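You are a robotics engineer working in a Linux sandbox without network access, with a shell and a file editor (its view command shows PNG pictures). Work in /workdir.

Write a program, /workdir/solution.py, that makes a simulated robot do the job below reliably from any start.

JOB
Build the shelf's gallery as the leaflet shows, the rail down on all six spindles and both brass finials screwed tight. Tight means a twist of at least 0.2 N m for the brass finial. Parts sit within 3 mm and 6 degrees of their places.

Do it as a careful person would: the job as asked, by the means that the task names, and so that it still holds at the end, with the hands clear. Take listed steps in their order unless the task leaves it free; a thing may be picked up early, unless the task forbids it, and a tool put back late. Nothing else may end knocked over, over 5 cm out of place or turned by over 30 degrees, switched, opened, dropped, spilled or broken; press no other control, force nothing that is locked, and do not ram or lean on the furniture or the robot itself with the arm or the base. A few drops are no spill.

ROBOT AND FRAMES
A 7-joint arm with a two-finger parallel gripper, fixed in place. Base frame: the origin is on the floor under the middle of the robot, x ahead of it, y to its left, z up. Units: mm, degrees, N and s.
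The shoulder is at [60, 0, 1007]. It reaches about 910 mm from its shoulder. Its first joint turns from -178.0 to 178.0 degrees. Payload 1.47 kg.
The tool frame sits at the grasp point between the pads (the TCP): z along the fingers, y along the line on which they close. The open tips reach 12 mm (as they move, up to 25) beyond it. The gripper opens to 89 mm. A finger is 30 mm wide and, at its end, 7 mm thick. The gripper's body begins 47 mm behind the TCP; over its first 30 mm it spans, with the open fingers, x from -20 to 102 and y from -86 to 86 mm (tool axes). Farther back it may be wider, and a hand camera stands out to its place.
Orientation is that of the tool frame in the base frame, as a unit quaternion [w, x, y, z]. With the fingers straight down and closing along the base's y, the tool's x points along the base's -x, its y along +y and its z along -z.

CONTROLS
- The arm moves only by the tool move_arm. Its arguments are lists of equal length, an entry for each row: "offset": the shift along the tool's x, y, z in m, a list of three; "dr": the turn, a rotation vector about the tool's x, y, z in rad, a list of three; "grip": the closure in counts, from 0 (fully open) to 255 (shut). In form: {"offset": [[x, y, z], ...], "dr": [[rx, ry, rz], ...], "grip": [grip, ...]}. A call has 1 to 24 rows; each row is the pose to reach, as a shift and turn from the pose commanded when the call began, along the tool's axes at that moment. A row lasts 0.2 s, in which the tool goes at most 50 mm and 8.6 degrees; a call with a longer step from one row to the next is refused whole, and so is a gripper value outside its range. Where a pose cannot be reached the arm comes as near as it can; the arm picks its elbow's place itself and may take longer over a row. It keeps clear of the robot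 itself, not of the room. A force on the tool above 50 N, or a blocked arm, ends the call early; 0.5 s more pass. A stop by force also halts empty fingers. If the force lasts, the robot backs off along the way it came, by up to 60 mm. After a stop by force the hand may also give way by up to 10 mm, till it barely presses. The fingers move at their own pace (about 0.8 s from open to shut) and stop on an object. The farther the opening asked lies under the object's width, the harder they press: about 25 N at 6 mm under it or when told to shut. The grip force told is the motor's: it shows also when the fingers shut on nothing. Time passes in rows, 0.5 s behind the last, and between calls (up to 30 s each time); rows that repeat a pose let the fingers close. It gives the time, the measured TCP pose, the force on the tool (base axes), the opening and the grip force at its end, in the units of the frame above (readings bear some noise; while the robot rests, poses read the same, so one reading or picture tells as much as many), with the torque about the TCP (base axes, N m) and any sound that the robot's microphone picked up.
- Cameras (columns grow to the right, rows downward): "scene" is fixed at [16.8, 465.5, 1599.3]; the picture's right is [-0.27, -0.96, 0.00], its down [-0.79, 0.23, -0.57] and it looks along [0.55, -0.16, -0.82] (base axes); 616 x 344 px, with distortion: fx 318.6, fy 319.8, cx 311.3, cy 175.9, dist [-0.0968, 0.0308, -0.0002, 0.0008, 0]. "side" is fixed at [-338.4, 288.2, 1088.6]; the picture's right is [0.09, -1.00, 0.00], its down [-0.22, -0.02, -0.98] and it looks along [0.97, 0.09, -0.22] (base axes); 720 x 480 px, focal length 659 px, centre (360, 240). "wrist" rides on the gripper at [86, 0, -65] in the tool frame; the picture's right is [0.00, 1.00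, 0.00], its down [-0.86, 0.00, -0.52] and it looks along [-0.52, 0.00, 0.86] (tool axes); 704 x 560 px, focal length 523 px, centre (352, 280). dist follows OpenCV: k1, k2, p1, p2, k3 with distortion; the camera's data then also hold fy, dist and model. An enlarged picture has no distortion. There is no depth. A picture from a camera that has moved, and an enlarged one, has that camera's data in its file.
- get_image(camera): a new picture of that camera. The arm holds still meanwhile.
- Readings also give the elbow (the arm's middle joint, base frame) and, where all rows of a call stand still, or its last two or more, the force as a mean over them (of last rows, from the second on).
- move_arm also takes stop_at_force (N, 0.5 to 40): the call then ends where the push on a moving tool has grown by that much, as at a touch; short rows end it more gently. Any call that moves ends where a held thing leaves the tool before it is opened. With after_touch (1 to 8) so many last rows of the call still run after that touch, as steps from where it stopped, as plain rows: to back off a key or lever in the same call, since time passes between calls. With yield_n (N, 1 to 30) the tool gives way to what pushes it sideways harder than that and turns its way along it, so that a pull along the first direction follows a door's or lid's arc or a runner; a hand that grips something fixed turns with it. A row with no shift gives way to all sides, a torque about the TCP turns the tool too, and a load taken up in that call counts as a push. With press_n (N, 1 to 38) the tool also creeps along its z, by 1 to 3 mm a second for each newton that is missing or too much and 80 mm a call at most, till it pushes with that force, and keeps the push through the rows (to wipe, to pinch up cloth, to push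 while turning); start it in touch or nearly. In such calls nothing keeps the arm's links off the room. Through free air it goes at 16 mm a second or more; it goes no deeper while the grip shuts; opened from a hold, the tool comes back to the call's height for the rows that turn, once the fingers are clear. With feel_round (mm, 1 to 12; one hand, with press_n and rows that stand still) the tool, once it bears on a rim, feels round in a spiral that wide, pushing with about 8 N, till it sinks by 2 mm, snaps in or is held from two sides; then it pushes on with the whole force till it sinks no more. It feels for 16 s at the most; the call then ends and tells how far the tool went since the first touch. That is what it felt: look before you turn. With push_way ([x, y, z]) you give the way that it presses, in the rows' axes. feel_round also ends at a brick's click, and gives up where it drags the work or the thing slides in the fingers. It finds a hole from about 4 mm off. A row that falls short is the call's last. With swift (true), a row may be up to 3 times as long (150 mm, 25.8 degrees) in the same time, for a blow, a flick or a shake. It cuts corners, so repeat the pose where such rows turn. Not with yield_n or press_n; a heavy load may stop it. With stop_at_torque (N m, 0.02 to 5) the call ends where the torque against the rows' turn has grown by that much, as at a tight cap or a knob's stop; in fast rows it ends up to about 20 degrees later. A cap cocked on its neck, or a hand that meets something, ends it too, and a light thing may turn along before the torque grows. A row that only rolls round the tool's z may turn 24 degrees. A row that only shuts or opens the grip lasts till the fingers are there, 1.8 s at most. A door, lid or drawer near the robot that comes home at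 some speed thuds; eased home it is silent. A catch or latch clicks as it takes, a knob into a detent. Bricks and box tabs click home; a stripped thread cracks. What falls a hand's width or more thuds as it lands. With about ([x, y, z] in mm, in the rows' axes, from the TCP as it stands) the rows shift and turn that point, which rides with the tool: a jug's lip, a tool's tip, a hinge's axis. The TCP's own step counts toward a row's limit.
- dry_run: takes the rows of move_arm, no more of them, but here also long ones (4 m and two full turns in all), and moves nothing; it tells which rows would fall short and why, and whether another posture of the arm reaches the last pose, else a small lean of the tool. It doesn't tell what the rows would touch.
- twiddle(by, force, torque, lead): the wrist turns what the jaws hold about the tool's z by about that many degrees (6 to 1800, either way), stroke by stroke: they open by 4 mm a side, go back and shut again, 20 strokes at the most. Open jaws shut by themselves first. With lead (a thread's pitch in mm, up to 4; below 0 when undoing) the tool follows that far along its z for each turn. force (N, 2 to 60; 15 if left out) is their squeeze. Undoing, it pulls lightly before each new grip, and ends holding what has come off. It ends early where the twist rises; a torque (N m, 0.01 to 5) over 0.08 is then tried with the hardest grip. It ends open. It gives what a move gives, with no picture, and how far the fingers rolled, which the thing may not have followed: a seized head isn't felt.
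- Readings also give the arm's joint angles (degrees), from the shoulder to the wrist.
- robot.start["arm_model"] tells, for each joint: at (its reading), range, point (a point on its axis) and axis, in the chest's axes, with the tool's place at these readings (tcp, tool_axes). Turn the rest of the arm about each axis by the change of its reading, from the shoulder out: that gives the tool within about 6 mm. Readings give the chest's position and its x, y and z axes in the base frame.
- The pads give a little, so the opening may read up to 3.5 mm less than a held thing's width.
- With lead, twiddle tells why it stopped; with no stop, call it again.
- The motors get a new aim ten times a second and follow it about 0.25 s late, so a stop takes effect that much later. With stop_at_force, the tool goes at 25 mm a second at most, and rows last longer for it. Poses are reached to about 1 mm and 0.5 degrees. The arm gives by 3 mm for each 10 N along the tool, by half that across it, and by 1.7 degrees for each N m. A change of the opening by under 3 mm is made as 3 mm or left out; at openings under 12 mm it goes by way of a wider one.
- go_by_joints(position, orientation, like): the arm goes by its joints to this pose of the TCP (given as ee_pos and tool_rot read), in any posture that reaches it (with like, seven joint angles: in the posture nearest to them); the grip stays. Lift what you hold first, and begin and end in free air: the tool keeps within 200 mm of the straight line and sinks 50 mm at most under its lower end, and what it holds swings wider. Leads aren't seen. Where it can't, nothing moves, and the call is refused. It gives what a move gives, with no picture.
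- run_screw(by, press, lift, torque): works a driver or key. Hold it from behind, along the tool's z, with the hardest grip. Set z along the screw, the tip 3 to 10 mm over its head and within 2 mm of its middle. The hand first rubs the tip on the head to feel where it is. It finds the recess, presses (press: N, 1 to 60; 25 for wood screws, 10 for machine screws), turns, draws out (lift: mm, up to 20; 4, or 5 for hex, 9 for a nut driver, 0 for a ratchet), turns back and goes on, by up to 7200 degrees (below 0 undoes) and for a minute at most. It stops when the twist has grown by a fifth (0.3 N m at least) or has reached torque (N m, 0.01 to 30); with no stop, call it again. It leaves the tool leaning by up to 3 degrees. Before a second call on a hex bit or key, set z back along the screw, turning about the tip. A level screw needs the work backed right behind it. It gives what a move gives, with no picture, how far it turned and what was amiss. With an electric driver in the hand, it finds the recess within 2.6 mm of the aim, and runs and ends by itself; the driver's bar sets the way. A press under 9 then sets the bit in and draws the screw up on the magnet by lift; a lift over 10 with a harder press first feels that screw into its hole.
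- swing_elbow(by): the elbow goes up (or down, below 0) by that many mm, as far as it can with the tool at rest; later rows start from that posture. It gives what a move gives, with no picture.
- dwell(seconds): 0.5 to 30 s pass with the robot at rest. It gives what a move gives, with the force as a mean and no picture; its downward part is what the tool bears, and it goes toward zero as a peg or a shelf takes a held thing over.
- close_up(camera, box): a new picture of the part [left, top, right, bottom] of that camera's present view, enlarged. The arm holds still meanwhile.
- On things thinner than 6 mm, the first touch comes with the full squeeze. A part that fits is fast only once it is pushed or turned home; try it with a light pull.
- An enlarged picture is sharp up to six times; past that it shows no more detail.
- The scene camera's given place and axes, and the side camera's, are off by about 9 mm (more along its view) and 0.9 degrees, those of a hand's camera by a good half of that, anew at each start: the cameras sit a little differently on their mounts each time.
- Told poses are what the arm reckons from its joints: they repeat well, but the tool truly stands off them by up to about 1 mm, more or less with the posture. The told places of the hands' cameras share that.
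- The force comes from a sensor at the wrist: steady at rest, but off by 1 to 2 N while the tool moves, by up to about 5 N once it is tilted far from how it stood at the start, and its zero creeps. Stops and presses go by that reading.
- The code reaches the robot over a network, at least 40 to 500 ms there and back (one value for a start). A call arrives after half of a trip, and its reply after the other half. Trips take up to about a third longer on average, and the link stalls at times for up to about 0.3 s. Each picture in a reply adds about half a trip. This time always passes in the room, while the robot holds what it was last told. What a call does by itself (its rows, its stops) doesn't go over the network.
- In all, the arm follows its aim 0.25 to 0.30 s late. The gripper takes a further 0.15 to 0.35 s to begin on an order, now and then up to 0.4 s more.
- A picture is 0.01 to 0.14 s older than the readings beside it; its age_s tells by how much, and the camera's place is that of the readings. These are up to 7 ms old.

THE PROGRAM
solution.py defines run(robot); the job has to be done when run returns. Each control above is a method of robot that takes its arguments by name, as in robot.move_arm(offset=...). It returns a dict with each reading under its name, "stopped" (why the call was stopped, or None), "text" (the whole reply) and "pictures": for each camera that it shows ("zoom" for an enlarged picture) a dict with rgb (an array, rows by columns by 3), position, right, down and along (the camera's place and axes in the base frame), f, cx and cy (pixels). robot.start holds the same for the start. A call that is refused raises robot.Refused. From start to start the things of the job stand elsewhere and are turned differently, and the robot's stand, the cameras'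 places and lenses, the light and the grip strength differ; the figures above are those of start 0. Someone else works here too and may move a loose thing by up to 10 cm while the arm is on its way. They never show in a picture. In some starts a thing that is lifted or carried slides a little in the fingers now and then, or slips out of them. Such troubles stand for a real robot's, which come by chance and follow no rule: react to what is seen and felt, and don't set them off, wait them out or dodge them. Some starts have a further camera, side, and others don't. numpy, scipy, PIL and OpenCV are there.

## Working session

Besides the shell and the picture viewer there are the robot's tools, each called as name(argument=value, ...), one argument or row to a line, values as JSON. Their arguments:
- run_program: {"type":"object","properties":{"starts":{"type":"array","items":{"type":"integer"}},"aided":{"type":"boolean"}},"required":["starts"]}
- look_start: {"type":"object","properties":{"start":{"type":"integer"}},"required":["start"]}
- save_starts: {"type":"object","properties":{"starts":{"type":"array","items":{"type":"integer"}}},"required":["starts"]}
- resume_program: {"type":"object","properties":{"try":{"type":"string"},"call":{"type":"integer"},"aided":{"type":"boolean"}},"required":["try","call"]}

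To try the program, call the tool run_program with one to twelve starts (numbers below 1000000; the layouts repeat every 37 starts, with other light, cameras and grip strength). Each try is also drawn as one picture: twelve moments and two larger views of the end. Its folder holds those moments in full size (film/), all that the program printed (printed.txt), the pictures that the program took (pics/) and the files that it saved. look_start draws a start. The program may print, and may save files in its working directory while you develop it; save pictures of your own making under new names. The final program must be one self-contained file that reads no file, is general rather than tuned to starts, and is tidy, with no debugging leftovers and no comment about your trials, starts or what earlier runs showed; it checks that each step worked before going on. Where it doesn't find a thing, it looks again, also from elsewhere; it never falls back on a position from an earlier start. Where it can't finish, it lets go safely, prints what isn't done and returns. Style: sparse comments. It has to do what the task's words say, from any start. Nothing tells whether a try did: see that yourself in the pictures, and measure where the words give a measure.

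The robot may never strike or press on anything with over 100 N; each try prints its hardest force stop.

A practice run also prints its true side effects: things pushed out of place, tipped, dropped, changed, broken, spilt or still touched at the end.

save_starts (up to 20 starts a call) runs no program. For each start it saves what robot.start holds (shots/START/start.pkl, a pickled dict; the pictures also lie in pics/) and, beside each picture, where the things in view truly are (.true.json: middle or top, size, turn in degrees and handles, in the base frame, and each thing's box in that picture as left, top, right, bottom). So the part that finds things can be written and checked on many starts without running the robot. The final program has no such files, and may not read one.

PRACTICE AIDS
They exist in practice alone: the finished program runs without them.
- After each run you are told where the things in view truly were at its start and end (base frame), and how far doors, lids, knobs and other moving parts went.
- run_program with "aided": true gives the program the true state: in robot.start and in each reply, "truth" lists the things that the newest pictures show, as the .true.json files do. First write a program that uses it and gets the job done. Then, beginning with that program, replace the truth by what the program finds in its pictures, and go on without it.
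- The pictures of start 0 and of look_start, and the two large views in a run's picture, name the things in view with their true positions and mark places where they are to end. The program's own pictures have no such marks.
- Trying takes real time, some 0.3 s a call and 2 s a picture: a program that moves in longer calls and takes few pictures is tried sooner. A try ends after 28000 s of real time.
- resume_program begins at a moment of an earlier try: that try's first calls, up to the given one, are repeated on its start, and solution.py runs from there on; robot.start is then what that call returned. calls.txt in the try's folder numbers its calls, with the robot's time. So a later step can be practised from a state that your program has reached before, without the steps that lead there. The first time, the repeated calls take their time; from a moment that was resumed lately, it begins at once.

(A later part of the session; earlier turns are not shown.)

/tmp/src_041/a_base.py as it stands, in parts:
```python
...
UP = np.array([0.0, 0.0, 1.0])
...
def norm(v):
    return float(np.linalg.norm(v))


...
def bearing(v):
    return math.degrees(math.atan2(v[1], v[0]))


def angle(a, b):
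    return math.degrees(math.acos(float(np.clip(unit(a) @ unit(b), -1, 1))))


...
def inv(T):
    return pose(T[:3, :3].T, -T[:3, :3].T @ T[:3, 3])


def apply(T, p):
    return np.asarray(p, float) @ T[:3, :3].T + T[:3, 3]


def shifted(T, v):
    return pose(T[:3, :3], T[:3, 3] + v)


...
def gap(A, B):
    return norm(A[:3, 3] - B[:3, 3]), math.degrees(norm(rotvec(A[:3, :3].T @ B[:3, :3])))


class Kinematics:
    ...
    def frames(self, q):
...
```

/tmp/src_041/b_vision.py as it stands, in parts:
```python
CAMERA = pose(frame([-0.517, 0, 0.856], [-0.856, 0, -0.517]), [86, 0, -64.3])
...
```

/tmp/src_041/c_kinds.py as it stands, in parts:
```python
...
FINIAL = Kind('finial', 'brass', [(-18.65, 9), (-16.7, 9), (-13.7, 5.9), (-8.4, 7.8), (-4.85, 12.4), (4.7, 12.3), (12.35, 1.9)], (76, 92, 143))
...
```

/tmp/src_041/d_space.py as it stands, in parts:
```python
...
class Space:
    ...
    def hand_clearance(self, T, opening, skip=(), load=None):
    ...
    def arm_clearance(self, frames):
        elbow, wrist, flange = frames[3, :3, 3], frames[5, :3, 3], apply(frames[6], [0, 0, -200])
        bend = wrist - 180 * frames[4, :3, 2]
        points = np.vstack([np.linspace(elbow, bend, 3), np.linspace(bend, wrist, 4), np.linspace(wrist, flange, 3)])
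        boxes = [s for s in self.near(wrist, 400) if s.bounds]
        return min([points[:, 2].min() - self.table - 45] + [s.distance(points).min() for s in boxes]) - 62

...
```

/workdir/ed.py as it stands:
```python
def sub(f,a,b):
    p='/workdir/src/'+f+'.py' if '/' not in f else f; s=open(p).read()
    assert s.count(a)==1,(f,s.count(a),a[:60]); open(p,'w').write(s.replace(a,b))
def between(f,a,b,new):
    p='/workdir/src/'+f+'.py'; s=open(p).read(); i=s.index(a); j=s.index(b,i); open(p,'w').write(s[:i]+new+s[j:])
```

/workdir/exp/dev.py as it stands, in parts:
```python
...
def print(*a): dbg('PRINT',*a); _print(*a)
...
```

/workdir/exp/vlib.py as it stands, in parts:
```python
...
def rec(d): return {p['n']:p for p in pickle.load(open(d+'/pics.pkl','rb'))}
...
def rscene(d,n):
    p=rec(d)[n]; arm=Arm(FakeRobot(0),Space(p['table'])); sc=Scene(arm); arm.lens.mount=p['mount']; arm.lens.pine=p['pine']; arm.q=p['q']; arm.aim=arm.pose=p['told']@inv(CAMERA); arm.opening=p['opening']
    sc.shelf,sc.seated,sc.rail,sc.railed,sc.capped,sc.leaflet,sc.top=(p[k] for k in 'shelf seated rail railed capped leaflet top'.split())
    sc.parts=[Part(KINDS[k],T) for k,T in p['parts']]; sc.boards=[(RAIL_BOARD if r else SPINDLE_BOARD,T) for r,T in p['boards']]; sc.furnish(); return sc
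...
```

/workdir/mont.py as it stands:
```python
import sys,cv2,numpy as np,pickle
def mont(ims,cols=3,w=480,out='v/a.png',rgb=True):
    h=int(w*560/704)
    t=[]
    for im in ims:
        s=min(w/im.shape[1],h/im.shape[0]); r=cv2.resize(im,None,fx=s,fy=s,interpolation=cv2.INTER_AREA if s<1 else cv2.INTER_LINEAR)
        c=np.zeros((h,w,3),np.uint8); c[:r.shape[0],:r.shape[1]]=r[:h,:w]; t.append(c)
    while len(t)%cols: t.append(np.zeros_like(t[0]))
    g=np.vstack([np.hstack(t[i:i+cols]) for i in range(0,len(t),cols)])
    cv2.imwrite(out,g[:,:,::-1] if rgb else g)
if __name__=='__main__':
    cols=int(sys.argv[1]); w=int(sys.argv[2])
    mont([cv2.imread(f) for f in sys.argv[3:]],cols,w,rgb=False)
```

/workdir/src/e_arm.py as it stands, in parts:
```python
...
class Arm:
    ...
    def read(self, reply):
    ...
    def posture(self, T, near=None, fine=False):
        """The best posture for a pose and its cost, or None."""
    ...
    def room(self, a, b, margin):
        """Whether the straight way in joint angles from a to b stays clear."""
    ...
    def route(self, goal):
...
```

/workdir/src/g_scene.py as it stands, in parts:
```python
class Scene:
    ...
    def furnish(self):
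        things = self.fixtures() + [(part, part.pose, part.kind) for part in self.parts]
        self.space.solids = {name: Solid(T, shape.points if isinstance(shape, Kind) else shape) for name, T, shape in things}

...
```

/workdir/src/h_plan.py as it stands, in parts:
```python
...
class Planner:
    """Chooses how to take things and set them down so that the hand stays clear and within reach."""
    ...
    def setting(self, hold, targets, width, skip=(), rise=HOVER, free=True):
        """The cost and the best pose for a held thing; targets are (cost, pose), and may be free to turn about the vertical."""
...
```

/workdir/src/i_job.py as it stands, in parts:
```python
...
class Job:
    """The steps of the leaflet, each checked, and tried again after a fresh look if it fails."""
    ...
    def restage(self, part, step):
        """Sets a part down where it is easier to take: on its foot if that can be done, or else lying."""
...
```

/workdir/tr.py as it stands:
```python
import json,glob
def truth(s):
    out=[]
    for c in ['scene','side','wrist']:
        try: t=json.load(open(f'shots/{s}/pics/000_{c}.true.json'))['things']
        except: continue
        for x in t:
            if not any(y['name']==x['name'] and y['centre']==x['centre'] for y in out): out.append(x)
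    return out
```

```bash
cd /workdir && sed -n '420,487p;503,520p;573,616p' /tmp/l70 | cut -c1-170 | sed "s/'push_way': \[[^]]*\], //"
```

```text
< inspect finial@[365.8 617.9 757.5]/0 share 0.79 d [0.02 0.01 0.02] r [ 0.66 -0.29  0.  ] [588, 591] 4s
< grasp (21.01 G(psi0 lean0 x0 z16 open38.8 w25))  
#592 2  p [437.6 546.4 842.3] F [2.8 0.6 4.8] w 38.5 
hover fit share 0.96 d [-0.03 -0.21 -0.19] r [-0.78  2.6   0.  ] [596]
#597 1  p [365.5 617.9 828.9] F [-0.8  0.3  0.9] w 38.5 
#598 17 {'sf': 4.0} p [366.  617.5 774.2] F [-0.9  0.5  1. ] w 38.5 
#599 2  p [366.  618.  773.3] F [-1.1  1.2  1. ] w 24.8 
#600 6  p [365.7 618.4 799.5] F [-1.   0.8 -0.3] w 24.8 
route [25, 25, 124, 124] turn 38
< measure_hold True share 0.83 d [0.05 0.44 0.5 ] r 6.0 v602 
< track_shelf False share 0.17 d [-0.67 -0.92  0.03] r [0.   0.   0.29] [602] 
route [125, 125, 241, 241] turn 40
route [241, 241, 241, 241] turn 72
< track_shelf True share 0.38 d [-1.36 -1.1   0.17] r [0.   0.   0.37] [604, 606] 
route [241, 241, 123, 123] turn 72
< measure_hold False share 0.78 d [0.01 0.01 0.02] r 0.2 v609 
< track_shelf False share 0.14 d [ 0.34  0.75 -0.06] r [0.   0.   0.44] [609] 
route [124, 124, 241, 241] turn 31
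route [241, 241, 241, 241] turn 73
< track_shelf True share 0.38 d [-0.18  0.11  0.15] r [0.   0.   0.12] [611, 613] 
route [242, 242, 124, 124] turn 72
#615 1  p [408.  452.5 896.1] F [-0.6  0.4 -0.2] w 24.8 
#616 12 {'sf': 3} p [408.6 452.4 894.9] F [-1.  -0.2  0.5] w 24.8 stopped in row 2: TOUCH
#617 10 {'press_n': 6, 'yield_n': 1} p [408.4 450.7 893.7] F [ 0.1 -0.2  3.2] w 24.8 
#618 4 {'sf': 2.5} p [407.1 451.  896. ] F [-0.7  0.4 -0.2] w 24.8 
< measure_hold False share 0.83 d [ 1.36 -0.07 -1.93] r -0.3 v620 
< track_shelf False share 0.14 d [ 0.22  0.42 -0.01] r [0.   0.   0.39] [620] 
route [122, 122, 239, 239] turn 30
route [239, 239, 239, 239] turn 72
< track_shelf True share 0.38 d [-0.56  0.24  0.28] r [0.   0.   0.07] [622, 624] 
route [239, 239, 122, 122] turn 72
#626 1  p [409.1 453.3 897.9] F [-1.   0.4  0. ] w 24.8 
#627 12 {'sf': 3} p [409.1 453.3 895.3] F [-0.7  0.2 -0.1] w 24.8 stopped in row 3: TOUCH
#628 10 {'press_n': 6, 'feel_round': 3} p [414.3 452.2 885.2] F [ 0.2 -0.1  0.6] w 24.8 sto
#629 10 {'sf': 2.5} p [413.9 453.  900.7] F [-0.9  0.8  0.2] w 24.8 
< measure_hold False share 0.83 d [ 0.74  0.03 -0.51] r -1.9 v631 
< track_shelf False share 0.06 d [ 0.12  2.17 -0.28] r [0.   0.   0.52] [631] 
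route [123, 123, 239, 239] turn 30
route [239, 239, 239, 239] turn 73
< track_shelf True share 0.35 d [ 1.52  0.02 -0.05] r [ 0.    0.   -0.49] [633, 635] 
route [239, 239, 123, 123] turn 72
#637 1  p [410.1 455.9 898.3] F [-0.7  0.8 -0.9] w 24.8 
#638 12 {'sf': 3} p [410.9 455.4 892. ] F [-0.7 -0.1  0.2] w 24.8 stopped in row 4: TOUCH
#639 10 {'press_n': 6, 'yield_n': 1} p [411.1 454.2 891.3] F [0.5 0.3 3.5] w 24.8 
#640 7 {'sf': 2.5} p [410.  454.5 898.8] F [-0.6  0.7 -0.4] w 24.8 
< measure_hold False share 0.81 d [ 0.01  0.01 -0.02] r -0.1 v642 
< track_shelf False share 0.08 d [ 0.4   0.54 -0.06] r [0.   0.   0.23] [642] 
route [123, 123, 238, 238] turn 33
route [239, 239, 238, 238] turn 73
< track_shelf True share 0.37 d [ 1.37 -0.04  0.05] r [0.   0.   0.08] [644, 646] 
route [238, 238, 123, 123] turn 72
#648 1  p [409.7 455.4 898.7] F [-0.7  0.7 -0.2] w 24.8 
#649 12 {'sf': 3} p [410.2 455.6 892.5] F [-0.1 -0.3  0.3] w 24.8 stopped in row 4: TOUCH
#650 10 {'press_n': 6, 'feel_round': 3} p [413.6 455.9 884.6] F [ 0.  -0.4  0.7] w 24.8 sto
#651 11 {'sf': 2.5} p [413.  456.5 900.6] F [-0.4  0.6 -0.3] w 24.8 
< measure_hold False share 0.79 d [-0.34 -0.05  0.45] r -0.7 v653 
< track_shelf False share 0.08 d [-0.21  1.04 -0.02] r [ 0.    0.   -0.03] [653] 
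route [124, 124, 239, 239] turn 33
route [239, 239, 239, 239] turn 73
< track_shelf True share 0.38 d [0.02 0.48 0.19] r [ 0.    0.   -0.31] [655, 657] 
route [240, 240, 124, 124] turn 72
#659 1  p [410.9 454.7 898.2] F [-0.7  0.4 -0.3] w 24.8 
#660 12 {'sf': 3} p [411.9 455.1 885.1] F [-0.6  0.1  0.5] w 24.8 stopped in row 6: TOUCH
#661 10 {'press_n': 6, 'yield_n': 1} p [413.9 453.2 883.1] F [ 0.1 -1.1  5. ] w 24.8 
#662 13 {'sf': 2.5} p [412.3 453.5 898.6] F [-0.8  0.7 -0.1] w 24.8 
! cap_next the finial does not catch its thread
PRINT looking again: the finial does not catch its thread
> put_away
> cap_next
< inspect finial@[337.6 392.2 758. ]/0 share 0.81 d [0.02 0.03 0.03] r [-0.14  0.04  0.  ] [718, 720] 14s
< grasp (4.02 G(psi0 lean0 x0 z16 open38.8 w25))  
#721 2  p [357.9 383.8 885.9] F [-0.4  0.9  0.9] w 38.5 
hover fit share 0.88 d [ 0.25 -0.15 -0.23] r [-1.7   1.67  0.  ] [724]
#725 1  p [337.  392.1 829.8] F [-0.7  0.8  0.5] w 38.5 
#726 17 {'sf': 4.0} p [337.8 391.9 774.7] F [-0.7  0.9  0.5] w 38.5 
#727 2  p [337.7 391.9 774.6] F [-1.   1.   0.8] w 24.8 
#728 6  p [337.3 392.  799.9] F [-0.9  0.8 -0.3] w 24.8 
route [24, 84, 123, 123] turn 28
< measure_hold False share 0.83 d [ 1.25  0.29 -1.06] r 1.4 v731 
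< track_shelf False share 0.12 d [0.22 0.03 0.1 ] r [ 0.    0.   -0.14] [731] 
route [122, 122, 238, 238] turn 41
route [239, 239, 238, 238] turn 73
< track_shelf False share 0.22 d [2.18 0.19 0.32] r [ 0.    0.   -0.07] [733, 735] 
! line_up the shelf is not where it was
! cap_next the shelf is not where it was
PRINT looking again: the shelf is not where it was
> resume_screwing 0
< track_shelf True share 0.64 d [5.14 0.21 0.22] r [0.   0.   0.08] [861, 863, 865] 
standing finial -2.59 share 0.88 d [-0.24 -0.2  -2.59] r [-0.73 -0.28 -0.  ] [861, 863, 865]
< audit None seated [0, 1, 2, 3, 4, 5, 6, 7] railed True capped {0} 
standing finial -2.59 share 0.88 d [-0.24 -0.2  -2.59] r [-0.73 -0.28 -0.  ] [861, 863, 865]
#868 2  p [602.2 233.9 988.9] F [-0.3  0.3  1.1] w 38.5 
#871 1  p [398.3 471.8 921.5] F [-0.6  1.   0.9] w 38.5 
#872 16 {'sf': 4.0} p [398.2 471.6 866.3] F [-0.6  0.8  1.2] w 38.5 
> screw 0
#873 twiddle  {'by': 1080, 'force': 15, 'torque': 0.3, 'lead': 1} p [398.7 472.7 867.5] F [-0.6  0.9  1. ] w 37.1  mean force: [-0.55, 1.1, 0.8] ft_torque: [-0.13, -0.12,
#874 twiddle  {'by': 1080, 'force': 15, 'torque': 0.3, 'lead': 1} p [398.8 473.  867.4] F [-0.8  1.4  1.1] w 37.1 the twist at the wrist rose to the torque asked for mean
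#875 4  p [398.8 472.8 922.8] F [-0.6  1.   1.1] w 37.1 
< track_shelf True share 0.68 d [5.69 1.01 0.5 ] r [ 0.    0.   -0.14] [877, 879] 
standing finial -2.87 share 0.80 d [ 0.06  0.25 -2.87] r [-1.22 -0.61  0.  ] [877, 879]
> cap_next
< inspect finial@[354.2 381.3 758.4]/0 share 0.78 d [-0.    0.01  0.  ] r [-0.06 -0.26  0.  ] [881, 883] 5s
< grasp (19.25 G(psi0 lean0 x0 z16 open38.8 w25))  
#884 2  p [364.9 398.8 885. ] F [-0.7  0.9  0.6] w 37.1 
hover fit share 0.87 d [ 0.24 -0.45 -0.98] r [-2.18  1.13  0.  ] [886]
#887 1  p [354.3 381.5 829.3] F [-0.7  1.   1.1] w 37.1 
#888 17 {'sf': 4.0} p [354.5 380.6 774. ] F [-0.4  0.9  0.8] w 37.1 
#889 2  p [354.5 380.6 774. ] F [-0.8  1.2  1.3] w 24.8 
#890 6  p [354.2 380.7 799.8] F [-0.5  1.3  0.2] w 24.8 
route [24, 99, 124, 124] turn 38
< measure_hold False share 0.86 d [0.35 0.46 0.26] r 1.7 v893 
< track_shelf True share 0.70 d [ 5.15  0.01 -0.3 ] r [ 0.   0.  -0.2] [893] 
#894 1  p [584.4 160.  896.7] F [-0.8  1.1  0.3] w 24.8 
#895 12 {'sf': 3} p [585.1 160.  873.8] F [-0.4  0.9  0.3] w 24.8 stopped in row 11: TOUCH
#896 10 {'press_n': 6, 'yield_n': 1} p [585.1 160.1 871.7] F [0.2 1.1 4.9] w 24.8 
#897 19 {'sf': 2.5} p [583.4 159.  871.7] F [-2.1  0.7  0.7] w 24.8 stopped in row 5: TOUCH
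> screw 7
#898 twiddle  {'by': 1080, 'force': 15, 'torque': 0.3, 'lead': 1} p [582.  157.3 871.3] F [-0.6  0.8  1.2] w 37.4  mean force: [-0.49, 0.93, 0.46] ft_torque: [-0.13, -0.1
#899 twiddle  {'by': 1080, 'force': 15, 'torque': 0.3, 'lead': 1} p [579.8 156.4 868.3] F [-0.4  1.3  0.9] w 37.4  mean force: [-0.63, 1.12, 0.98] ft_torque: [-0.22, -0.1
#900 twiddle  {'by': 1080, 'force': 15, 'torque': 0.3, 'lead': 1} p [577.3 156.3 867.4] F [-0.4  1.   0.9] w 37.1  mean force: [-0.65, 0.85, 0.96] ft_torque: [-0.17, -0.1
#901 twiddle  {'by': 1080, 'force': 15, 'torque': 0.3, 'lead': 1} p [568.9 157.5 867.3] F [-0.6  0.7  1. ] w 37.1  mean force: [-0.59, 0.85, 0.89] ft_torque: [-0.12, -0.1
#902 twiddle  {'by': 1080, 'force': 15, 'torque': 0.3, 'lead': 1} p [567.1 157.  867.8] F [-0.6  1.2  1.2] w 37.4 the twist at the wrist rose to the torque asked for mean
#903 4  p [566.9 157.2 923.2] F [-0.7  0.9  1. ] w 37.4 
< track_shelf False share 0.13 d [ 0.61 -3.01  0.17] r [ 0.    0.   -0.25] [905, 907] 
standing finial None share 0.11 d [ 0.48 -2.14 -2.77] r [-1.27  0.33  0.  ] [905, 907]
! screw the finial is not tight
! cap_next the finial is not tight
PRINT looking again: the finial is not tight
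> put_away
PRINT not done: finial 2 is not tight
```

```bash
cd /workdir && cat > exp/sh.py <<'E'
exec(open('/workdir/exp/vlib.py').read())
d='runs/'+sys.argv[1]; R=rec(d); last=None
for n,p in sorted(R.items()):
    t=[t for t in p['truth'] or [] if 'pine' in t['name']]
    if not t or p['shelf'] is None: continue
    c=np.array(t[0]['centre'][:2]); m=apply(p['shelf'],[0,35,0])[:2]
    now=np.r_[c,m]
    if last is None or np.abs(now-last).max()>2.5: print(n,'true',c,t[0]['yaw'],'mine',m,'%.1f'%bearing(p['shelf'][:3,0]),'capped',p['capped']); last=now
E
python3 exp/sh.py 047_start70; grep -n -E "^ *#42[5-9]|^ *#43[0-3]" -A1 runs/047_start70/log.txt | cut -c1-200 | head -20; sed -n 424,434p runs/047_start70/calls.txt; sed -n 95,250p src/e_arm.py
```

```text
5 true [535. 313.] -59.0 mine [471.87 265.26] 121.5 capped set()
23 true [535. 313.] -59.0 mine [472.1  271.09] 120.0 capped set()
33 true [535. 313.] -59.0 mine [535.3  311.85] -58.8 capped set()
436 true [525. 329.] -59.0 mine [535.95 312.25] -58.8 capped {0}
609 true [524. 327.] -58.0 mine [531.97 313.87] -58.6 capped set()
631 true [522. 332.] -59.0 mine [532.56 313.48] -58.5 capped set()
653 true [520. 335.] -59.0 mine [531.58 315.06] -58.9 capped set()
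763 true [520. 335.] -59.0 mine [529.69 318.75] -59.1 capped set()
861 true [520. 335.] -59.0 mine [520.91 333.93] -59.2 capped {0}
905 true [513. 335.] -62.0 mine [522.57 333.52] -59.5 capped {0, 7}
329:    #425 move_arm 6  p [390.8 319.4 796.7] F [-0.5  1.5 -4.7] w 24.8 
330-    > set_down list15 True
--
332:        #427 dwell  {'seconds': 0.5} p [376.3 369.3 801.8] F [ 2.6 -1.8  5.4] w 24.8 
333-        ! land the arm was stopped: fell short
--
339:  #428 move_arm 17 {'stop_at_force': 4} p [372.8 372.  881.4] F [-0.9  1.1 -3.1] w 24.8 
340-    route [106, 106, 29, 29] turn 32
341:    #430 move_arm 1  p [328.1 400.8 803. ] F [-1.5  2.2 -1.9] w 24.8 
342:    #431 move_arm 14 {'stop_at_force': 2.5} p [328.8 400.6 774.4] F [-1.5  2.1 -1.5] w 24.8 stopped in row 12: TOUCH
343-  < land -0.83  5s
344:  #432 move_arm 2  p [328.8 400.6 774.5] F [-1.5  2.  -1.6] w 31.7 
345:  #433 move_arm 11 {'stop_at_force': 8} p [295.7 403.9 819.1] F [-1.1  2.1 -1.3] w 31.7 
346-> survey
424 945.9 s move_arm
425 947.8 s move_arm
426 951.6 s go_by_joints
427 952.7 s dwell
428 956.8 s move_arm
429 958.6 s go_by_joints
430 959.5 s move_arm
431 962.5 s move_arm
432 964.0 s move_arm
433 966.8 s move_arm
434 967.9 s go_by_joints
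        self.rows([self.aim] * 10, press_n=6, push_way=(-self.aim[2, :3]).tolist(), **(options or {'yield_n': 1}))

    def twiddle(self, by, **options):
        self.read(self.robot.twiddle(by=by, **options))
        self.settle()
        self.counts = self.counts_for(self.opening)

    def open_to(self, opening):
        if self.counts != self.counts_for(opening):
            self.rows([self.aim] * 2, [self.counts_for(opening)] * 2)

    def strain(self, q):
        """How awkward postures are."""
        q = np.atleast_2d(q)
        over = np.maximum(np.abs(q - [0, 20, 0, 95, 0, 55, 0]) - [95, 60, 40, 55, 70, 65, 125], 0)
        return 0.3 * np.abs(q[:, 2]) + 0.1 * np.abs(q[:, 4]) + over @ [4, 1, 1, 3, 1, 1.5, 1.5]

    def posture(self, T, near=None, fine=False):
        """The best posture for a pose and its cost, or None."""
        Q = self.model.postures(T, np.arange(-172, 173, 1.0 if fine else 4.0))
        Q = Q[(Q[:, 3] > 30) & (np.abs(Q[:, 2]) < 110) & (np.abs(Q[:, 4]) < 120) & (Q[:, 5] > -50)]
        if not len(Q):
            return None, math.inf
        cost = self.strain(Q)
        rank = cost if near is None else 0.3 * cost + np.abs(Q - near).sum(1)
        return Q[np.argmin(rank)], cost[np.argmin(rank)]

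    def reachable(self, poses):
        """The cost of passing through the poses in one posture."""
        q, worst = self.posture(poses[0])
        for T in poses[1:]:
            if q is None:
                break
            last, (q, cost) = q, self.posture(T, q)
            worst = math.inf if q is None or np.abs(q - last).max() > 50 else max(worst, cost)
        return worst

    def lowest(self, T, opening=None):
        """The height of the hand's lowest point: with the given opening, or as it is and with its load."""
        points = hand_corners(opening or self.opening)
        if opening is None and self.load is not None:
            points = np.vstack([points, self.load])
        return (points @ T[2, :3]).min() + T[2, 3]

    def raised(self, q, height):
        T = self.model.frames(q)[0, -1]
        rise = height - self.lowest(T)
        if rise < 5:
            return q
        for back in (0, 30, 70, 130):
            up, _ = self.posture(shifted(T, rise * UP - back * unit(flat(T[:3, 3] - self.model.shoulder))), q, True)
            if up is not None:
                return up
        return q

    def room(self, a, b, margin):
        """Whether the straight way in joint angles from a to b stays clear."""
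        ends = self.model.frames(np.array([a, b]))[:, -1]
        distance, twist = gap(*ends)
        n = int(distance / 15 + twist / (3 if self.load is not None else 7) + np.abs(a - b).max() / 10) + 2
        clear = [self.space.hand_clearance(T, self.opening, load=self.load) for T in ends]
        for t, F in zip(np.linspace(0, 1, n), self.model.frames(np.linspace(a, b, n))):
            need = min(margin, clear[0] - 2 + 0.2 * t * distance, clear[1] - 2 + 0.2 * (1 - t) * distance)
            if self.space.hand_clearance(F[-1], self.opening, load=self.load) < need or self.space.arm_clearance(F) < 0:
                return False
        return True

    def route(self, goal):
        ends = self.model.frames(np.array([self.q, goal]))[:, -1]
        distance, twist = gap(*ends)
        if distance < 70 and np.abs(goal - self.q).max() < 50 and self.room(self.q, goal, 12):
            return [goal]
        heights = (115, 150, 200, 290) if self.load is None else (28, 40, 55, 70, 85, 100, 120, 150, 200, 290)
        stages = {}
        # The lowest way that is clear; a degree of lift at the shoulder raises its middle by about 15 mm.
        for height, lift in sorted(box(heights, (0, 3, 7, 15, 30), [0])[:, :2].tolist(), key=lambda o: o[0] + 16 * o[1]):
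            if height not in stages:
                a, b = (self.raised(q, self.space.table + height) for q in (self.q, goal))
                stages[height] = [a, b] if self.room(self.q, a, 3) and self.room(b, goal, 3) else []
            way = stages[height]
            if way and lift:
                way = [way[0], np.mean(way, 0) - [0, lift, 0, 0, 0, lift, 0], way[1]]
            if way and all(self.room(a, b, 12) for a, b in zip(way, way[1:])):
                return way + [goal]
        raise Trouble('no clear way for the arm')

    def by_joints(self, q, T=None):
        """Goes straight in joint angles to a posture; returns False if the robot declines."""
        T = self.model.frames(q)[0, -1] if T is None else T
        x, y, z, w = Rotation.from_matrix(T[:3, :3]).as_quat()
        try:
            self.read(self.robot.go_by_joints(position=T[:3, 3].tolist(), orientation=[w, x, y, z], like=q.tolist()))
        except self.robot.Refused:
            return False
        self.aim = T.copy()
        if self.stopped or gap(self.pose, T)[0] > 4:
            reason = self.stopped or 'fell short'
            self.read(self.robot.dwell(seconds=0.5))
            self.settle()
            raise Trouble('the arm was stopped: ' + reason)
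        return True

    def leg(self, a, b, T=None):
        """Goes from posture a to b; where the joints can't, the tool takes the same way by rows."""
        if np.abs(self.q - a).max() < 10 or self.room(self.q, b, 12):
            if self.by_joints(b, T) or self.by_joints((self.q + b) / 2) and self.by_joints(b, T):
                return
            a = self.q
        way = list(self.model.frames(np.linspace(a, b, int(np.abs(b - a).max() / 20) + 2))[1:, -1])
        for P in way if T is None else way[:-1] + [T]:
            self.go(P)

    def rise(self, height):
        self.leg(self.q, self.raised(self.q, self.space.table + height))

    def travel(self, T):
        """Goes to a pose through free air, over the things on the table."""
        goal, _ = self.posture(T, fine=True)
        if goal is None:
            raise Trouble('out of reach')
        last = self.q
        for q in self.route(goal)[:-1]:
            if np.abs(q - last).max() > 1 and np.abs(q - goal).max() > 1e-6:
                self.leg(last, q)
                last = q
        self.leg(last, goal, T)

    def aimed(self, P, distance, camera_bearing, tilt):
        """The tool pose from which the camera has P in the middle of its picture."""
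        T = downward(np.zeros(3), camera_bearing, tilt)
        return shifted(T, P - apply(T @ CAMERA @ self.lens.mount, [0, -0.06 * distance, distance]))

    def viewpoint(self, points, distance, skip=(), apart=(), side=None):
        """A pose to see the points from: at an angle to the eyes in apart, or as near to a given side as may be."""
        P = points.mean(0)
        options = []
        for swing in range(-180, 180, 20):
            for tilt in (-20, -5, 10, 25, 40, 55, 65):
                for far in (distance, distance * 1.35):
                    T = self.aimed(P, far, bearing(self.aim[:3, 0]) + swing, tilt)
                    eye = apply(T, CAMERA[:3, 3])
                    cost = abs(angle(eye - P, UP) - 30) if side is None else 2 * angle(eye - P, side)
                    cost += 0.1 * abs(swing) + (far - distance) / 4 + sum(3 * max(0, 38 - angle(eye - P, e - P)) for e in apart)
                    options.append((cost, T, eye))
        best, least = None, math.inf
        for cost, T, eye in sorted(options, key=lambda o: o[0]):
            if cost >= least:
                break
            cost += 0.5 * self.posture(T)[1]
            if cost < least and self.space.hand_clearance(T, self.opening, load=self.load) > 20:
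                cost += 150 * self.space.hidden(eye, points, skip).mean()
                if cost < least:
                    best, least = T, cost
        if best is None:
            raise Trouble('no place to look from')
        return best
```

```bash
cd /workdir && cat src/d_space.py | sed -n 1,101p; cat > /tmp/rt.py <<'E'
exec(open('/workdir/exp/vlib.py').read())
d='runs/047_start70'; sc=rscene(d,421); pl=Planner(sc); arm=sc.arm; R=rec(d)
part=min(sc.parts,key=lambda p:norm(p.centre-[397,309,752]))
arm.q=R[417]['q']; arm.aim=arm.pose=R[417]['told']@inv(CAMERA)
class H:
    def take(s,part,grasp): s.g=grasp
    def set_down(s,targets,m):
        g=s.g; sc.parts.remove(part); sc.furnish()
        T=shifted(g.tool,26*UP); arm.q=arm.posture(T,R[421]['q'],True)[0]; arm.aim=arm.pose=T; arm.opening=24.8; arm.load=apply(g.hold,FINIAL.points)
        c,target=pl.setting(g.hold,targets,g.width,(),30,True)
        hover=shifted(target@inv(g.hold),30*UP); goal=arm.posture(hover,fine=True)[0]
        way=[arm.q]+arm.route(goal); print(T[:3,3],hover[:3,3])
        for q in way: print(q,arm.model.frames(q)[0,-1,:3,3])
        for a,b in zip(way,way[1:]):
            if np.abs(a-b).max()>2:
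              for F in arm.model.frames(np.linspace(a,b,12)):
                print('  ',F[-1,:3,3],'lean %.0f hand %.0f arm %.0f'%(angle(F[-1,:3,2],-UP),sc.space.hand_clearance(F[-1],24.8,load=arm.load),sc.space.arm_clearance(F)))
j=Job.__new__(Job); j.planner=pl; j.hand=H(); j.scene=sc
j.restage(part,1)
E
python3 /tmp/rt.py
```

```text
def hand_boxes(opening):
    """The hand as boxes in tool axes, one side of its mirror plane: lows and highs."""
    y, z = opening / 2, tip_reach(opening)
    boxes = np.array([
        (-15.2, y, z - 42, 15.2, y + 7, z), (-8.5, y, z - 42, 8.5, y + 14, z - 7),
        (-16, y, z - 72, 16, y + 21, z - 38), (-13, y, z - 90, 13, y + 37, z - 51), (-10, y, z - 100, 10, y + 54, z - 62),
        (-29, -55, -80, 29, 55, -45), (-36, -56, -115, 36, 56, -80), (-44, -54, -190, 44, 54, -115),
        (-64, -22, -133, -30, 22, -82), (70, -25, -111, 119, 25, -59), (30, -13, -145, 92, 13, -88)])
    return boxes[:, :3], boxes[:, 3:]


@lru_cache(64)
def hand_corners(opening):
    low, high = hand_boxes(opening)
    corners = np.concatenate([np.where(k, high, low) for k in box((0, 1), (0, 1), (0, 1))])
    return np.vstack([corners, corners * [1, -1, 1]])


def box_distance(points, low, high):
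    d = np.maximum(low - points, points - high)
    return np.linalg.norm(np.maximum(d, 0), axis=-1) + np.minimum(d.max(-1), 0)


def box_edges(corners, step):
    low, high = corners.min(0), corners.max(0)
    spans = [np.linspace(a, b, int((b - a) / step) + 2) for a, b in zip(low, high)]
    return np.vstack([box(*[spans[k] if k == axis else (low[k], high[k]) for k in range(3)]) for axis in range(3)])


class Solid:
    """An obstacle: a box, given by its corners, or else points on its outside."""

    def __init__(self, T, points):
        self.bounds = (points.min(0), points.max(0)) if len(points) == 8 else None
        self.points = apply(T, box_edges(points, 5) if self.bounds else points)
        self.back = inv(T)
        self.middle = (self.points.min(0) + self.points.max(0)) / 2
        self.radius = np.linalg.norm(self.points - self.middle, axis=1).max()

    def distance(self, points):
        if self.bounds:
            return box_distance(apply(self.back, points), *self.bounds)
        return cdist(points, self.points).min(1)


class Space:
    """The table's height and the things on it, for keeping the arm clear."""

    def __init__(self, table):
        self.table = table
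        self.solids = {}

    def near(self, P, reach, skip=()):
        return [s for name, s in self.solids.items() if name not in skip and norm(s.middle - P) < s.radius + reach]

    def hand_clearance(self, T, opening, skip=(), load=None):
        low, high = hand_boxes(opening)
        corners = apply(T, hand_corners(opening))
        least = corners[:, 2].min() - self.table
        solids = self.near(apply(T, [0, 0, -60]), 190, skip)
        if solids and least > -1:
            points = apply(inv(T), np.vstack([s.points for s in solids]))
            points[:, 1] = np.abs(points[:, 1])
            points = points[np.all((points > low.min(0) - 30) & (points < high.max(0) + 30), 1)]
            least = min([least, box_distance(points[:, None], low, high).min(initial=30)]
                        + [s.distance(corners).min() for s in solids if s.bounds])
        if load is not None:
            # A long thing may tilt in the fingers.
            least = min(least, self.load_clearance(apply(T, load), skip, 0.12 * np.abs(load[:, 0])))
        return least

    def load_clearance(self, points, skip=(), slack=0):
        middle = points.mean(0)
        solids = self.near(middle, np.linalg.norm(points - middle, axis=1).max() + 50, skip)
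        return min((d - slack).min() for d in [points[:, 2] - self.table] + [s.distance(points) for s in solids])

    def arm_clearance(self, frames):
        elbow, wrist, flange = frames[3, :3, 3], frames[5, :3, 3], apply(frames[6], [0, 0, -200])
        bend = wrist - 180 * frames[4, :3, 2]
        points = np.vstack([np.linspace(elbow, bend, 3), np.linspace(bend, wrist, 4), np.linspace(wrist, flange, 3)])
        boxes = [s for s in self.near(wrist, 400) if s.bounds]
        return min([points[:, 2].min() - self.table - 45] + [s.distance(points).min() for s in boxes]) - 62

    def hidden(self, eye, points, skip=()):
        """Which of the points lie behind another thing, seen from eye."""
        out = np.zeros(len(points), bool)
        rays = unit(points - eye)
        far = np.linalg.norm(points - eye, axis=1)
        for s in self.near(points.mean(0), 200, skip):
            if not s.bounds:
                along = rays @ (s.points - eye).T
                off = np.sum((s.points - eye) ** 2, 1) - along ** 2
                out |= np.any((off < 9) & (along < far[:, None] - 3), 1)
            else:
                o, d = apply(s.back, eye), rays @ s.back[:3, :3].T + 1e-9
                a, b = (s.bounds[0] - o) / d, (s.bounds[1] - o) / d
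                enter, leave = np.minimum(a, b).max(1), np.maximum(a, b).min(1)
                out |= (leave - enter > 2) & (enter < far - 4)
        return out
[391.33 319.63 796.6 ] [347.37 387.02 803.97]
[ 94.09  43.23 -34.26 106.03 -25.38  71.37 136.  ] [391.33 319.63 796.6 ]
[ 94.09  43.23 -34.26 106.03 -25.38  71.37 136.  ] [391.33 319.63 796.6 ]
[ 78.15  29.71 -16.77 111.76 -28.53  59.37  43.  ] [371.78 368.11 793.79]
[ 62.21  22.19   0.72 117.49 -31.68  53.36 -50.  ] [347.37 387.02 803.97]
[ 62.21  22.19   0.72 117.49 -31.68  53.36 -50.  ] [347.37 387.02 803.97]
   [391.33 319.63 796.6 ] lean 57 hand 7 arm 52
   [389.73 322.52 793.39] lean 55 hand 6 arm 54
   [388.03 325.78 790.75] lean 53 hand 7 arm 56
   [386.26 329.4  788.69] lean 51 hand 9 arm 58
   [384.43 333.35 787.23] lean 49 hand 6 arm 61
   [382.58 337.6  786.36] lean 47 hand 7 arm 64
   [380.72 342.14 786.09] lean 45 hand 10 arm 68
   [378.86 346.93 786.43] lean 44 hand 7 arm 72
   [377.03 351.96 787.37] lean 42 hand -2 arm 77
   [375.23 357.18 788.91] lean 40 hand -12 arm 81
   [373.48 362.58 791.05] lean 38 hand -19 arm 87
   [371.78 368.11 793.79] lean 36 hand -19 arm 92
   [371.78 368.11 793.79] lean 36 hand -19 arm 92
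   [369.41 369.38 793.31] lean 35 hand -16 arm 94
   [367.06 370.77 793.13] lean 34 hand -9 arm 96
   [364.72 372.27 793.26] lean 33 hand -1 arm 99
   [362.42 373.88 793.68] lean 32 hand 3 arm 101
   [360.14 375.57 794.38] lean 31 hand 16 arm 104
   [357.9  377.35 795.36] lean 30 hand 14 arm 107
   [355.71 379.19 796.6 ] lean 29 hand 15 arm 110
   [353.55 381.09 798.09] lean 29 hand 12 arm 113
   [351.44 383.03 799.83] lean 28 hand 12 arm 117
   [349.38 385.02 801.79] lean 27 hand 12 arm 120
   [347.37 387.02 803.97] lean 26 hand 13 arm 124
```

```bash
cd /workdir && cp -r src /tmp/src_047 && PYTHONPATH=. python3 - <<'E'
from ed import *
between('e_arm','''    def room(self, a, b, margin):
''','''    def route(self, goal):
''','''    def room(self, a, b, margin, goal):
        """Whether the straight way in joint angles from a to b stays clear; less is asked near where the arm is, and near its goal."""
        distance, twist = gap(*self.model.frames(np.array([a, b]))[:, -1])
        n = int(distance / 15 + twist / (3 if self.load is not None else 7) + np.abs(a - b).max() / 10) + 2
        ends = [(T, self.space.hand_clearance(T, self.opening, load=self.load)) for T in self.model.frames(np.array([self.q, goal]))[:, -1]]
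        for F in self.model.frames(np.linspace(a, b, n)):
            need = min([margin] + [clear - 2 + 0.2 * sum(gap(T, F[-1])) for T, clear in ends])
            if self.space.hand_clearance(F[-1], self.opening, load=self.load) < need or self.space.arm_clearance(F) < 0:
                return False
        return True

''')
sub('e_arm','self.room(self.q, goal, 12):','self.room(self.q, goal, 12, goal):')
sub('e_arm','self.room(self.q, a, 3) and self.room(b, goal, 3)','self.room(self.q, a, 3, goal) and self.room(b, goal, 3, goal)')
sub('e_arm','all(self.room(a, b, 12) for','all(self.room(a, b, 12, goal) for')
sub('e_arm','self.room(self.q, b, 12):','self.room(self.q, b, 12, b):')
E
grep -n "room(" src/*.py | cut -c1-140; python3 /tmp/rt.py | head -24; sed -e 's/rscene(d,421)/rscene(d,504)/; s/\[397,309,752\]/[359,375,752]/; s/R\[417\]/R[max(n for n in R if n<504)]/g; s/R\[421\]/R[504]/' /tmp/rt.py > /tmp/rt2.py; python3 /tmp/rt2.py 2>&1 | tail -8 | cut -c1-150
./lg 047_start76 | grep -B14 -m1 "^!" | cut -c1-170;  ./lg 047_start85 | grep -B10 -m1 "^!" | cut -c1-170
```

```text
src/e_arm.py:150:    def room(self, a, b, margin, goal):
src/e_arm.py:164:        if distance < 70 and np.abs(goal - self.q).max() < 50 and self.room(self.q, goal, 12, goal):
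src/e_arm.py:172:                stages[height] = [a, b] if self.room(self.q, a, 3, goal) and self.room(b, goal, 3, goal) else []
src/e_arm.py:176:            if way and all(self.room(a, b, 12, goal) for a, b in zip(way, way[1:])):
src/e_arm.py:198:        if np.abs(self.q - a).max() < 10 or self.room(self.q, b, 12, b):
[391.33 319.63 796.6 ] [347.37 387.02 803.97]
[ 94.09  43.23 -34.26 106.03 -25.38  71.37 136.  ] [391.33 319.63 796.6 ]
[ 94.19  31.18 -33.83 105.55 -31.    81.72 133.  ] [391.33 319.63 890.94]
[ 60.44  13.16   3.65 114.13 -28.21  64.73 -56.  ] [347.37 387.02 893.97]
[ 62.21  22.19   0.72 117.49 -31.68  53.36 -50.  ] [347.37 387.02 803.97]
   [391.33 319.63 796.6 ] lean 57 hand 7 arm 52
   [391.27 320.48 805.09] lean 57 hand 7 arm 58
   [391.23 321.17 813.6 ] lean 57 hand 6 arm 64
   [391.2  321.69 822.15] lean 57 hand 6 arm 71
   [391.18 322.03 830.71] lean 57 hand 12 arm 77
   [391.18 322.21 839.29] lean 57 hand 15 arm 84
   [391.19 322.21 847.88] lean 57 hand 18 arm 91
   [391.2  322.04 856.49] lean 57 hand 23 arm 98
   [391.22 321.7  865.1 ] lean 57 hand 30 arm 105
   [391.25 321.18 873.71] lean 57 hand 30 arm 113
   [391.29 320.49 882.33] lean 57 hand 30 arm 120
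   [391.33 319.63 890.94] lean 57 hand 30 arm 128
   [391.33 319.63 890.94] lean 57 hand 30 arm 128
   [387.92 323.04 882.76] lean 54 hand 30 arm 128
   [384.1  327.29 876.42] lean 51 hand 30 arm 130
   [380.   332.31 871.9 ] lean 48 hand 30 arm 134
   [375.75 337.99 869.17] lean 45 hand 30 arm 139
   [371.44 344.23 868.2 ] lean 42 hand 30 arm 145
   [367.16 350.91 868.9 ] lean 39 hand 26 arm 152
   [372.12 370.53 912.49] lean 40 hand 30 arm 182
   [372.54 371.31 897.16] lean 40 hand 30 arm 167
   [372.59 371.44 881.54] lean 40 hand 30 arm 152
   [372.26 370.91 865.67] lean 40 hand 30 arm 137
   [371.52 369.68 849.58] lean 39 hand 30 arm 123
   [370.39 367.73 833.31] lean 39 hand 22 arm 109
   [368.86 365.04 816.9 ] lean 39 hand 8 arm 96
   [366.91 361.57 800.41] lean 38 hand 6 arm 85
< inspect finial@[626.3 275.6 759.7]/139 share 0.45 d [-0.02 -0.01 -0.03] r [ 0.9   0.24 -0.  ] [342, 346] 5s
< grasp (inf None)  
> restage finial@[626.3 275.6 759.7]/139 1
< grasp (inf None)  
< grasp (64.91 G(psi-105 lean35 x-6 z18 open38.8 w25))  
#347 2  p [655.1 186.8 836.5] F [-0.4  1.5 -0.4] w 38.7 
hover fit share 0.54 d [0.14 0.43 0.93] r [-0.41  1.59  0.  ] [351]
#352 1  p [617.9 278.4 833.1] F [-0.2  0.3  0. ] w 38.7 
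#353 17 {'sf': 4.0} p [622.6 280.1 777.7] F [-0.2  0.8 -0.1] w 38.7 
#354 2  p [622.6 280.2 777.9] F [-0.2  0.7  0.1] w 25.3 
#355 6  p [622.5 279.9 803.6] F [-0.3  0.5 -0.8] w 25.3 
> set_down list8 True
route [32, 32, 29, 29] turn 129
< measure_hold True share 0.68 d [-0.58 -0.57  0.15] r 23.8 v357 
! land no way to set it down
< measure_hold False share 0.77 d [ 0.21 -0.22  0.17] r -0.1 v198 4s
< track_shelf True share 0.76 d [4.94 0.61 0.23] r [0.   0.   0.05] [198] 
#199 1  p [366.7 543.6 907.4] F [-0.4  0.  -0.5] w 22.8 
#200 10 {'sf': 3} p [366.6 543.7 881.5] F [-0.7  0.6 -1.1] w 22.8 
#201 21 {'sf': 5} p [367.2 544.2 806.5] F [-0.8 -0.2  0.7] w 22.8 stopped in row 21: TOUCH
#202 2  p [367.3 544.2 806.4] F [-0.5  0.1  0.2] w 31.2 
#203 5  p [366.9 543.3 882. ] F [-0.5  0.   0. ] w 31.2 
standing post -0.91 share 0.81 d [-0.74 -0.54 -0.91] r [-0.07  0.02  0.  ] [204]
> seat_next
#208 dwell  {'seconds': 0.5} p [887.5  58.6 851. ] F [-0.4 -2.9 -0.4] w 30.8 
! inspect the arm was stopped: fell short
```

```bash
cd /workdir && sed -n 1,148p src/f_find.py; sed -n 204,210p runs/047_start85/calls.txt; python3 - <<'E'
exec(open('exp/vlib.py').read())
for d,ns in (('runs/047_start76',(342,346,351)),('runs/047_start70',(301,303,307,395,397))):
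    R=rec(d)
    for n in ns:
        if n in R: print(d,n,[(t['centre'],t['tilt']) for t in R[n]['truth'] if 'finial' in t['name']])
R=rec('runs/047_start85'); print([(n,R[n]['told'][:3,3],R[n]['q']) for n in R if 203<n<209])
E
```

```text
class Part:
    def __init__(self, kind, T):
        self.kind, self.pose = kind, T

    @property
    def centre(self):
        return self.pose[:3, 3]

    @property
    def axis(self):
        return self.pose[:3, 2]


def hole_contour(view, T, centres, radius):
    points, normals = [np.zeros((0, 3))], [np.zeros((0, 2))]
    for centre in centres:
        rim = ring(radius, 0, 16) + centre
        if view.sees(apply(T, rim), 6).all():
            points.append(rim)
            normals.append(unit(view.project(apply(T, rim + ring(0.1, 0, 16))) - view.project(apply(T, rim))))
    return np.vstack(points), np.vstack(normals), 'dark'


def visible(view, T, contour, space=None, skip=()):
    """The contour without what the fingers or other things hide."""
    out = []
    for points, normals, tint in contour:
        world = apply(T, points)
        keep = view.sees(world, 4)
        if space and keep.any():
            keep[keep] = ~space.hidden(view.eye, world[keep], skip)
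        out.append((points[keep], normals[keep], tint))
    return out


def fit_block(views, T0, corners, tint, reaches, spreads=(6, 6, 1.5, 3), space=None, skip=()):
    """Fits a box that lies flat."""
    return fit(lambda x: slid(T0, x), spreads, views,
               lambda view, T: visible(view, T, [(*outline(view, T, [corners], 5), tint)], space, skip), reaches)


def fit_part(views, part, reaches, spreads=(5, 5, 5, 12, 12), space=None, skip=()):
    T, share = fit(lambda x: nudged(part.pose, x), spreads, views,
                   lambda view, T: visible(view, T, part.kind.contour(view, T), space, [part, *skip]), reaches)
    return Part(part.kind, T), share


def fit_held(view, kind, hold):
    """A part's pose in the fingers and the share of its edges that show; it may have slid or swung from hold."""
    expected = len(kind.creases(view, view.tool @ hold)[0][0])

    def fitted(start, spreads, reaches=(0.9, 0.6, 0.4)):
        T, share = fit(lambda x: view.tool @ nudged(start, x), spreads, [view], kind.creases, reaches)
        (points, normals, _), found = kind.creases(view, T)[0], inv(view.tool) @ T
        if len(points) < 12:
            return -math.inf, found, 0.0
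        offset, strength = find_edges(view, view.project(apply(T, points)), normals, None, 2.0)
        match = np.mean(np.exp(-0.8 * offset ** 2) * ramp(strength, 0.01, 0.05)) * math.sqrt(len(points) / max(len(points), expected))
        return match - 0.012 * np.log1p(np.square(gap(found, hold)) / 2.25).sum(), found, share

    slopes = [cv2.Sobel(cv2.GaussianBlur(view.logs.mean(2), (0, 0), 0.9), cv2.CV_32F, *d) for d in ((1, 0), (0, 1))]
    slides = box(np.arange(-8, 8.1, 0.7), [0], np.arange(-16, 16.1, 0.7))

    def best_slide(deg):
        start = nudged(hold, [0, 0, 0, 0, deg])
        points, normals, _ = kind.creases(view, view.tool @ start)[0]
        if len(points) < 12:
            return 0.0, start
        uv, (nu, nv) = view.project(apply(view.tool @ start, points + slides[:, None])), normals.T
        du, dv = (sample(g, uv) for g in slopes)
        edge = np.clip(np.abs(du * nu + dv * nv) - 1.5 * np.abs(du * nv - dv * nu), 0, 0.15)
        score = np.mean(edge * view.inside(uv), 1)
        return score.max(), nudged(start, slides[score.argmax()])

    swung = [start for _, start in sorted(map(best_slide, np.arange(-40, 41, 2.5)), key=lambda r: -r[0])[:8]]
    options = [fitted(hold, (0.4, 0.5, 0.4, 0.5, 0.7))] + [fitted(start, (2, 0.5, 2, 0.5, 0.7)) for start in (hold, best_slide(0)[1])]
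    options += [fitted(start, (6, 0.5, 6, 0.7, 8), (0.9, 0.6, 0.4, 0.4, 0.4)) for start in [hold] + swung]
    return max(options, key=lambda o: o[0])[1:]


def find_row(views, level, seated, railed):
    """Roughly where the shelf's row is, from its holes and rods and from what already stands on it."""
    plan = Plan(views, level)
    if railed:
        return plan.match(rail_pattern(plan, level + 66), level, range(0, 180, 1))

    def widened(image_of, z):
        def image(view):
            scale = view.scale(view.on_level(view.centre, level))
            return cv2.dilate(image_of(view, scale), np.ones((int(12 * scale) | 1,) * 2, np.uint8))
        return plan.layer(image, level + z)

    holes = widened(lambda view, scale: ramp(view.spots(scale), 0.4, 0.7), 0)
    layers = {tint: widened(lambda view, _: view.colour(tint), 40) for tint in ('brass', 'green', 'white')}
    terms = []
    for k, (x, _, _) in enumerate(SLOTS):
        layer = layers[ROW[k].tint] if k in seated else layers['brass'] if ROW[k] is POST else holes
        terms.append((layer, 1 / 8, (x - 3, x + 3, -3, 3)))
        terms += [(layer, -1 / 16, (x + d - 3, x + d + 3, -3, 3)) for d in (-26, 26)]
    terms.append((layers['white'], -0.5 * (not seated), (-150, 150, -8, 8)))
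    return plan.match(terms, level, np.arange(0, 360 if seated else 180, 1.5))


def hole_centres(view, row):
    """The slots whose holes show in a picture, with the holes' middles."""
    scale = view.scale(row[:3, 3])
    spots = view.spots(scale) * view.free
    _, _, stats, centres = cv2.connectedComponentsWithStats((spots > 0.4).astype(np.uint8))
    area, longest = stats[:, 4] / scale ** 2, stats[:, 2:4].max(1) / scale
    centres = centres[(area > 12) & (area < 70) & (longest < 12)]
    out = []
    for slot in SLOTS[1:-1]:
        P = apply(row, slot)
        off = np.linalg.norm(view.on_level(centres, P[2]) - P, axis=1)
        if len(off) and off.min() < 20:
            middle = centres[off.argmin()]
            rim = view.project(P + ring(HOLE_RADIUS, 0, 24)) - view.project(P)
            normals = unit(np.roll(rim, -1, 0) - np.roll(rim, 1, 0))[:, ::-1] * [-1, 1]
            for _ in range(2):
                offset, _ = find_edges(view, middle + rim, normals, 'dark', 2)
                middle = middle + np.linalg.lstsq(normals, offset, rcond=None)[0]
            if view.sees(view.on_level(middle + 1.5 * rim, P[2]), 2).all():
                out.append((slot, middle))
    return out


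def calibrate(views, row):
    """The camera's mount and the row's pose, from the holes seen from several sides, and the fit's error in pixels."""
    sightings = [(view, slot, uv) for view in views for slot, uv in hole_centres(view, row)]
    if len(sightings) < 14:
        return np.eye(4), row, math.inf

    def misses(x):
        mount, T = nudged(np.eye(4), x[:6]), slid(row, x[6:])
        seen = [(view, apply(inv(view.told @ mount) @ T, slot), uv) for view, slot, uv in sightings]
        return np.concatenate([c[:2] / c[2] * view.f + view.centre - uv for view, c, uv in seen] + [x[:3] / 30])

    result = least_squares(misses, np.zeros(10), loss='soft_l1', f_scale=0.5)
    return nudged(np.eye(4), result.x[:6]), slid(row, result.x[6:]), np.percentile(np.abs(result.fun), 85)


def rail_pattern(plan, level):
    white = plan.layer(lambda view: view.colour('white'), level)
    return [(white, 1, (-197, 197, -6, 6))] + [(white, -0.5, (-200, 200, y, y + 10)) for y in (-28, 18)] \
        + [(white, -0.05, (x, x + 15, -6, 6)) for x in (-218, 203)]

204 419.3 s get_image
205 420.6 s go_by_joints
206 422.7 s go_by_joints
207 423.8 s go_by_joints
208 425.1 s dwell
209 428.0 s move_arm
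210 430.7 s go_by_joints
runs/047_start76 342 [([248.0, 499.0, 847.0], 0), ([626.0, 276.0, 755.0], 0)]
runs/047_start76 346 [([248.0, 499.0, 847.0], 0), ([626.0, 276.0, 755.0], 0)]
runs/047_start76 351 [([248.0, 499.0, 847.0], 0), ([626.0, 276.0, 755.0], 0)]
runs/047_start70 301 [([134.0, 464.0, 754.0], 143), ([451.0, 288.0, 755.0], 0)]
runs/047_start70 303 [([134.0, 464.0, 754.0], 143), ([451.0, 288.0, 755.0], 0)]
runs/047_start70 307 [([134.0, 464.0, 754.0], 143), ([451.0, 288.0, 755.0], 0)]
runs/047_start70 395 [([411.0, 450.0, 847.0], 0), ([451.0, 288.0, 755.0], 0)]
runs/047_start70 397 [([411.0, 450.0, 847.0], 0), ([451.0, 288.0, 755.0], 0)]
[(204, array([400.8, 606.1, 962.5]), array([59.9, 26.3,  0.6, 99.8,  0.3, 42.2, -2. ]))]
```

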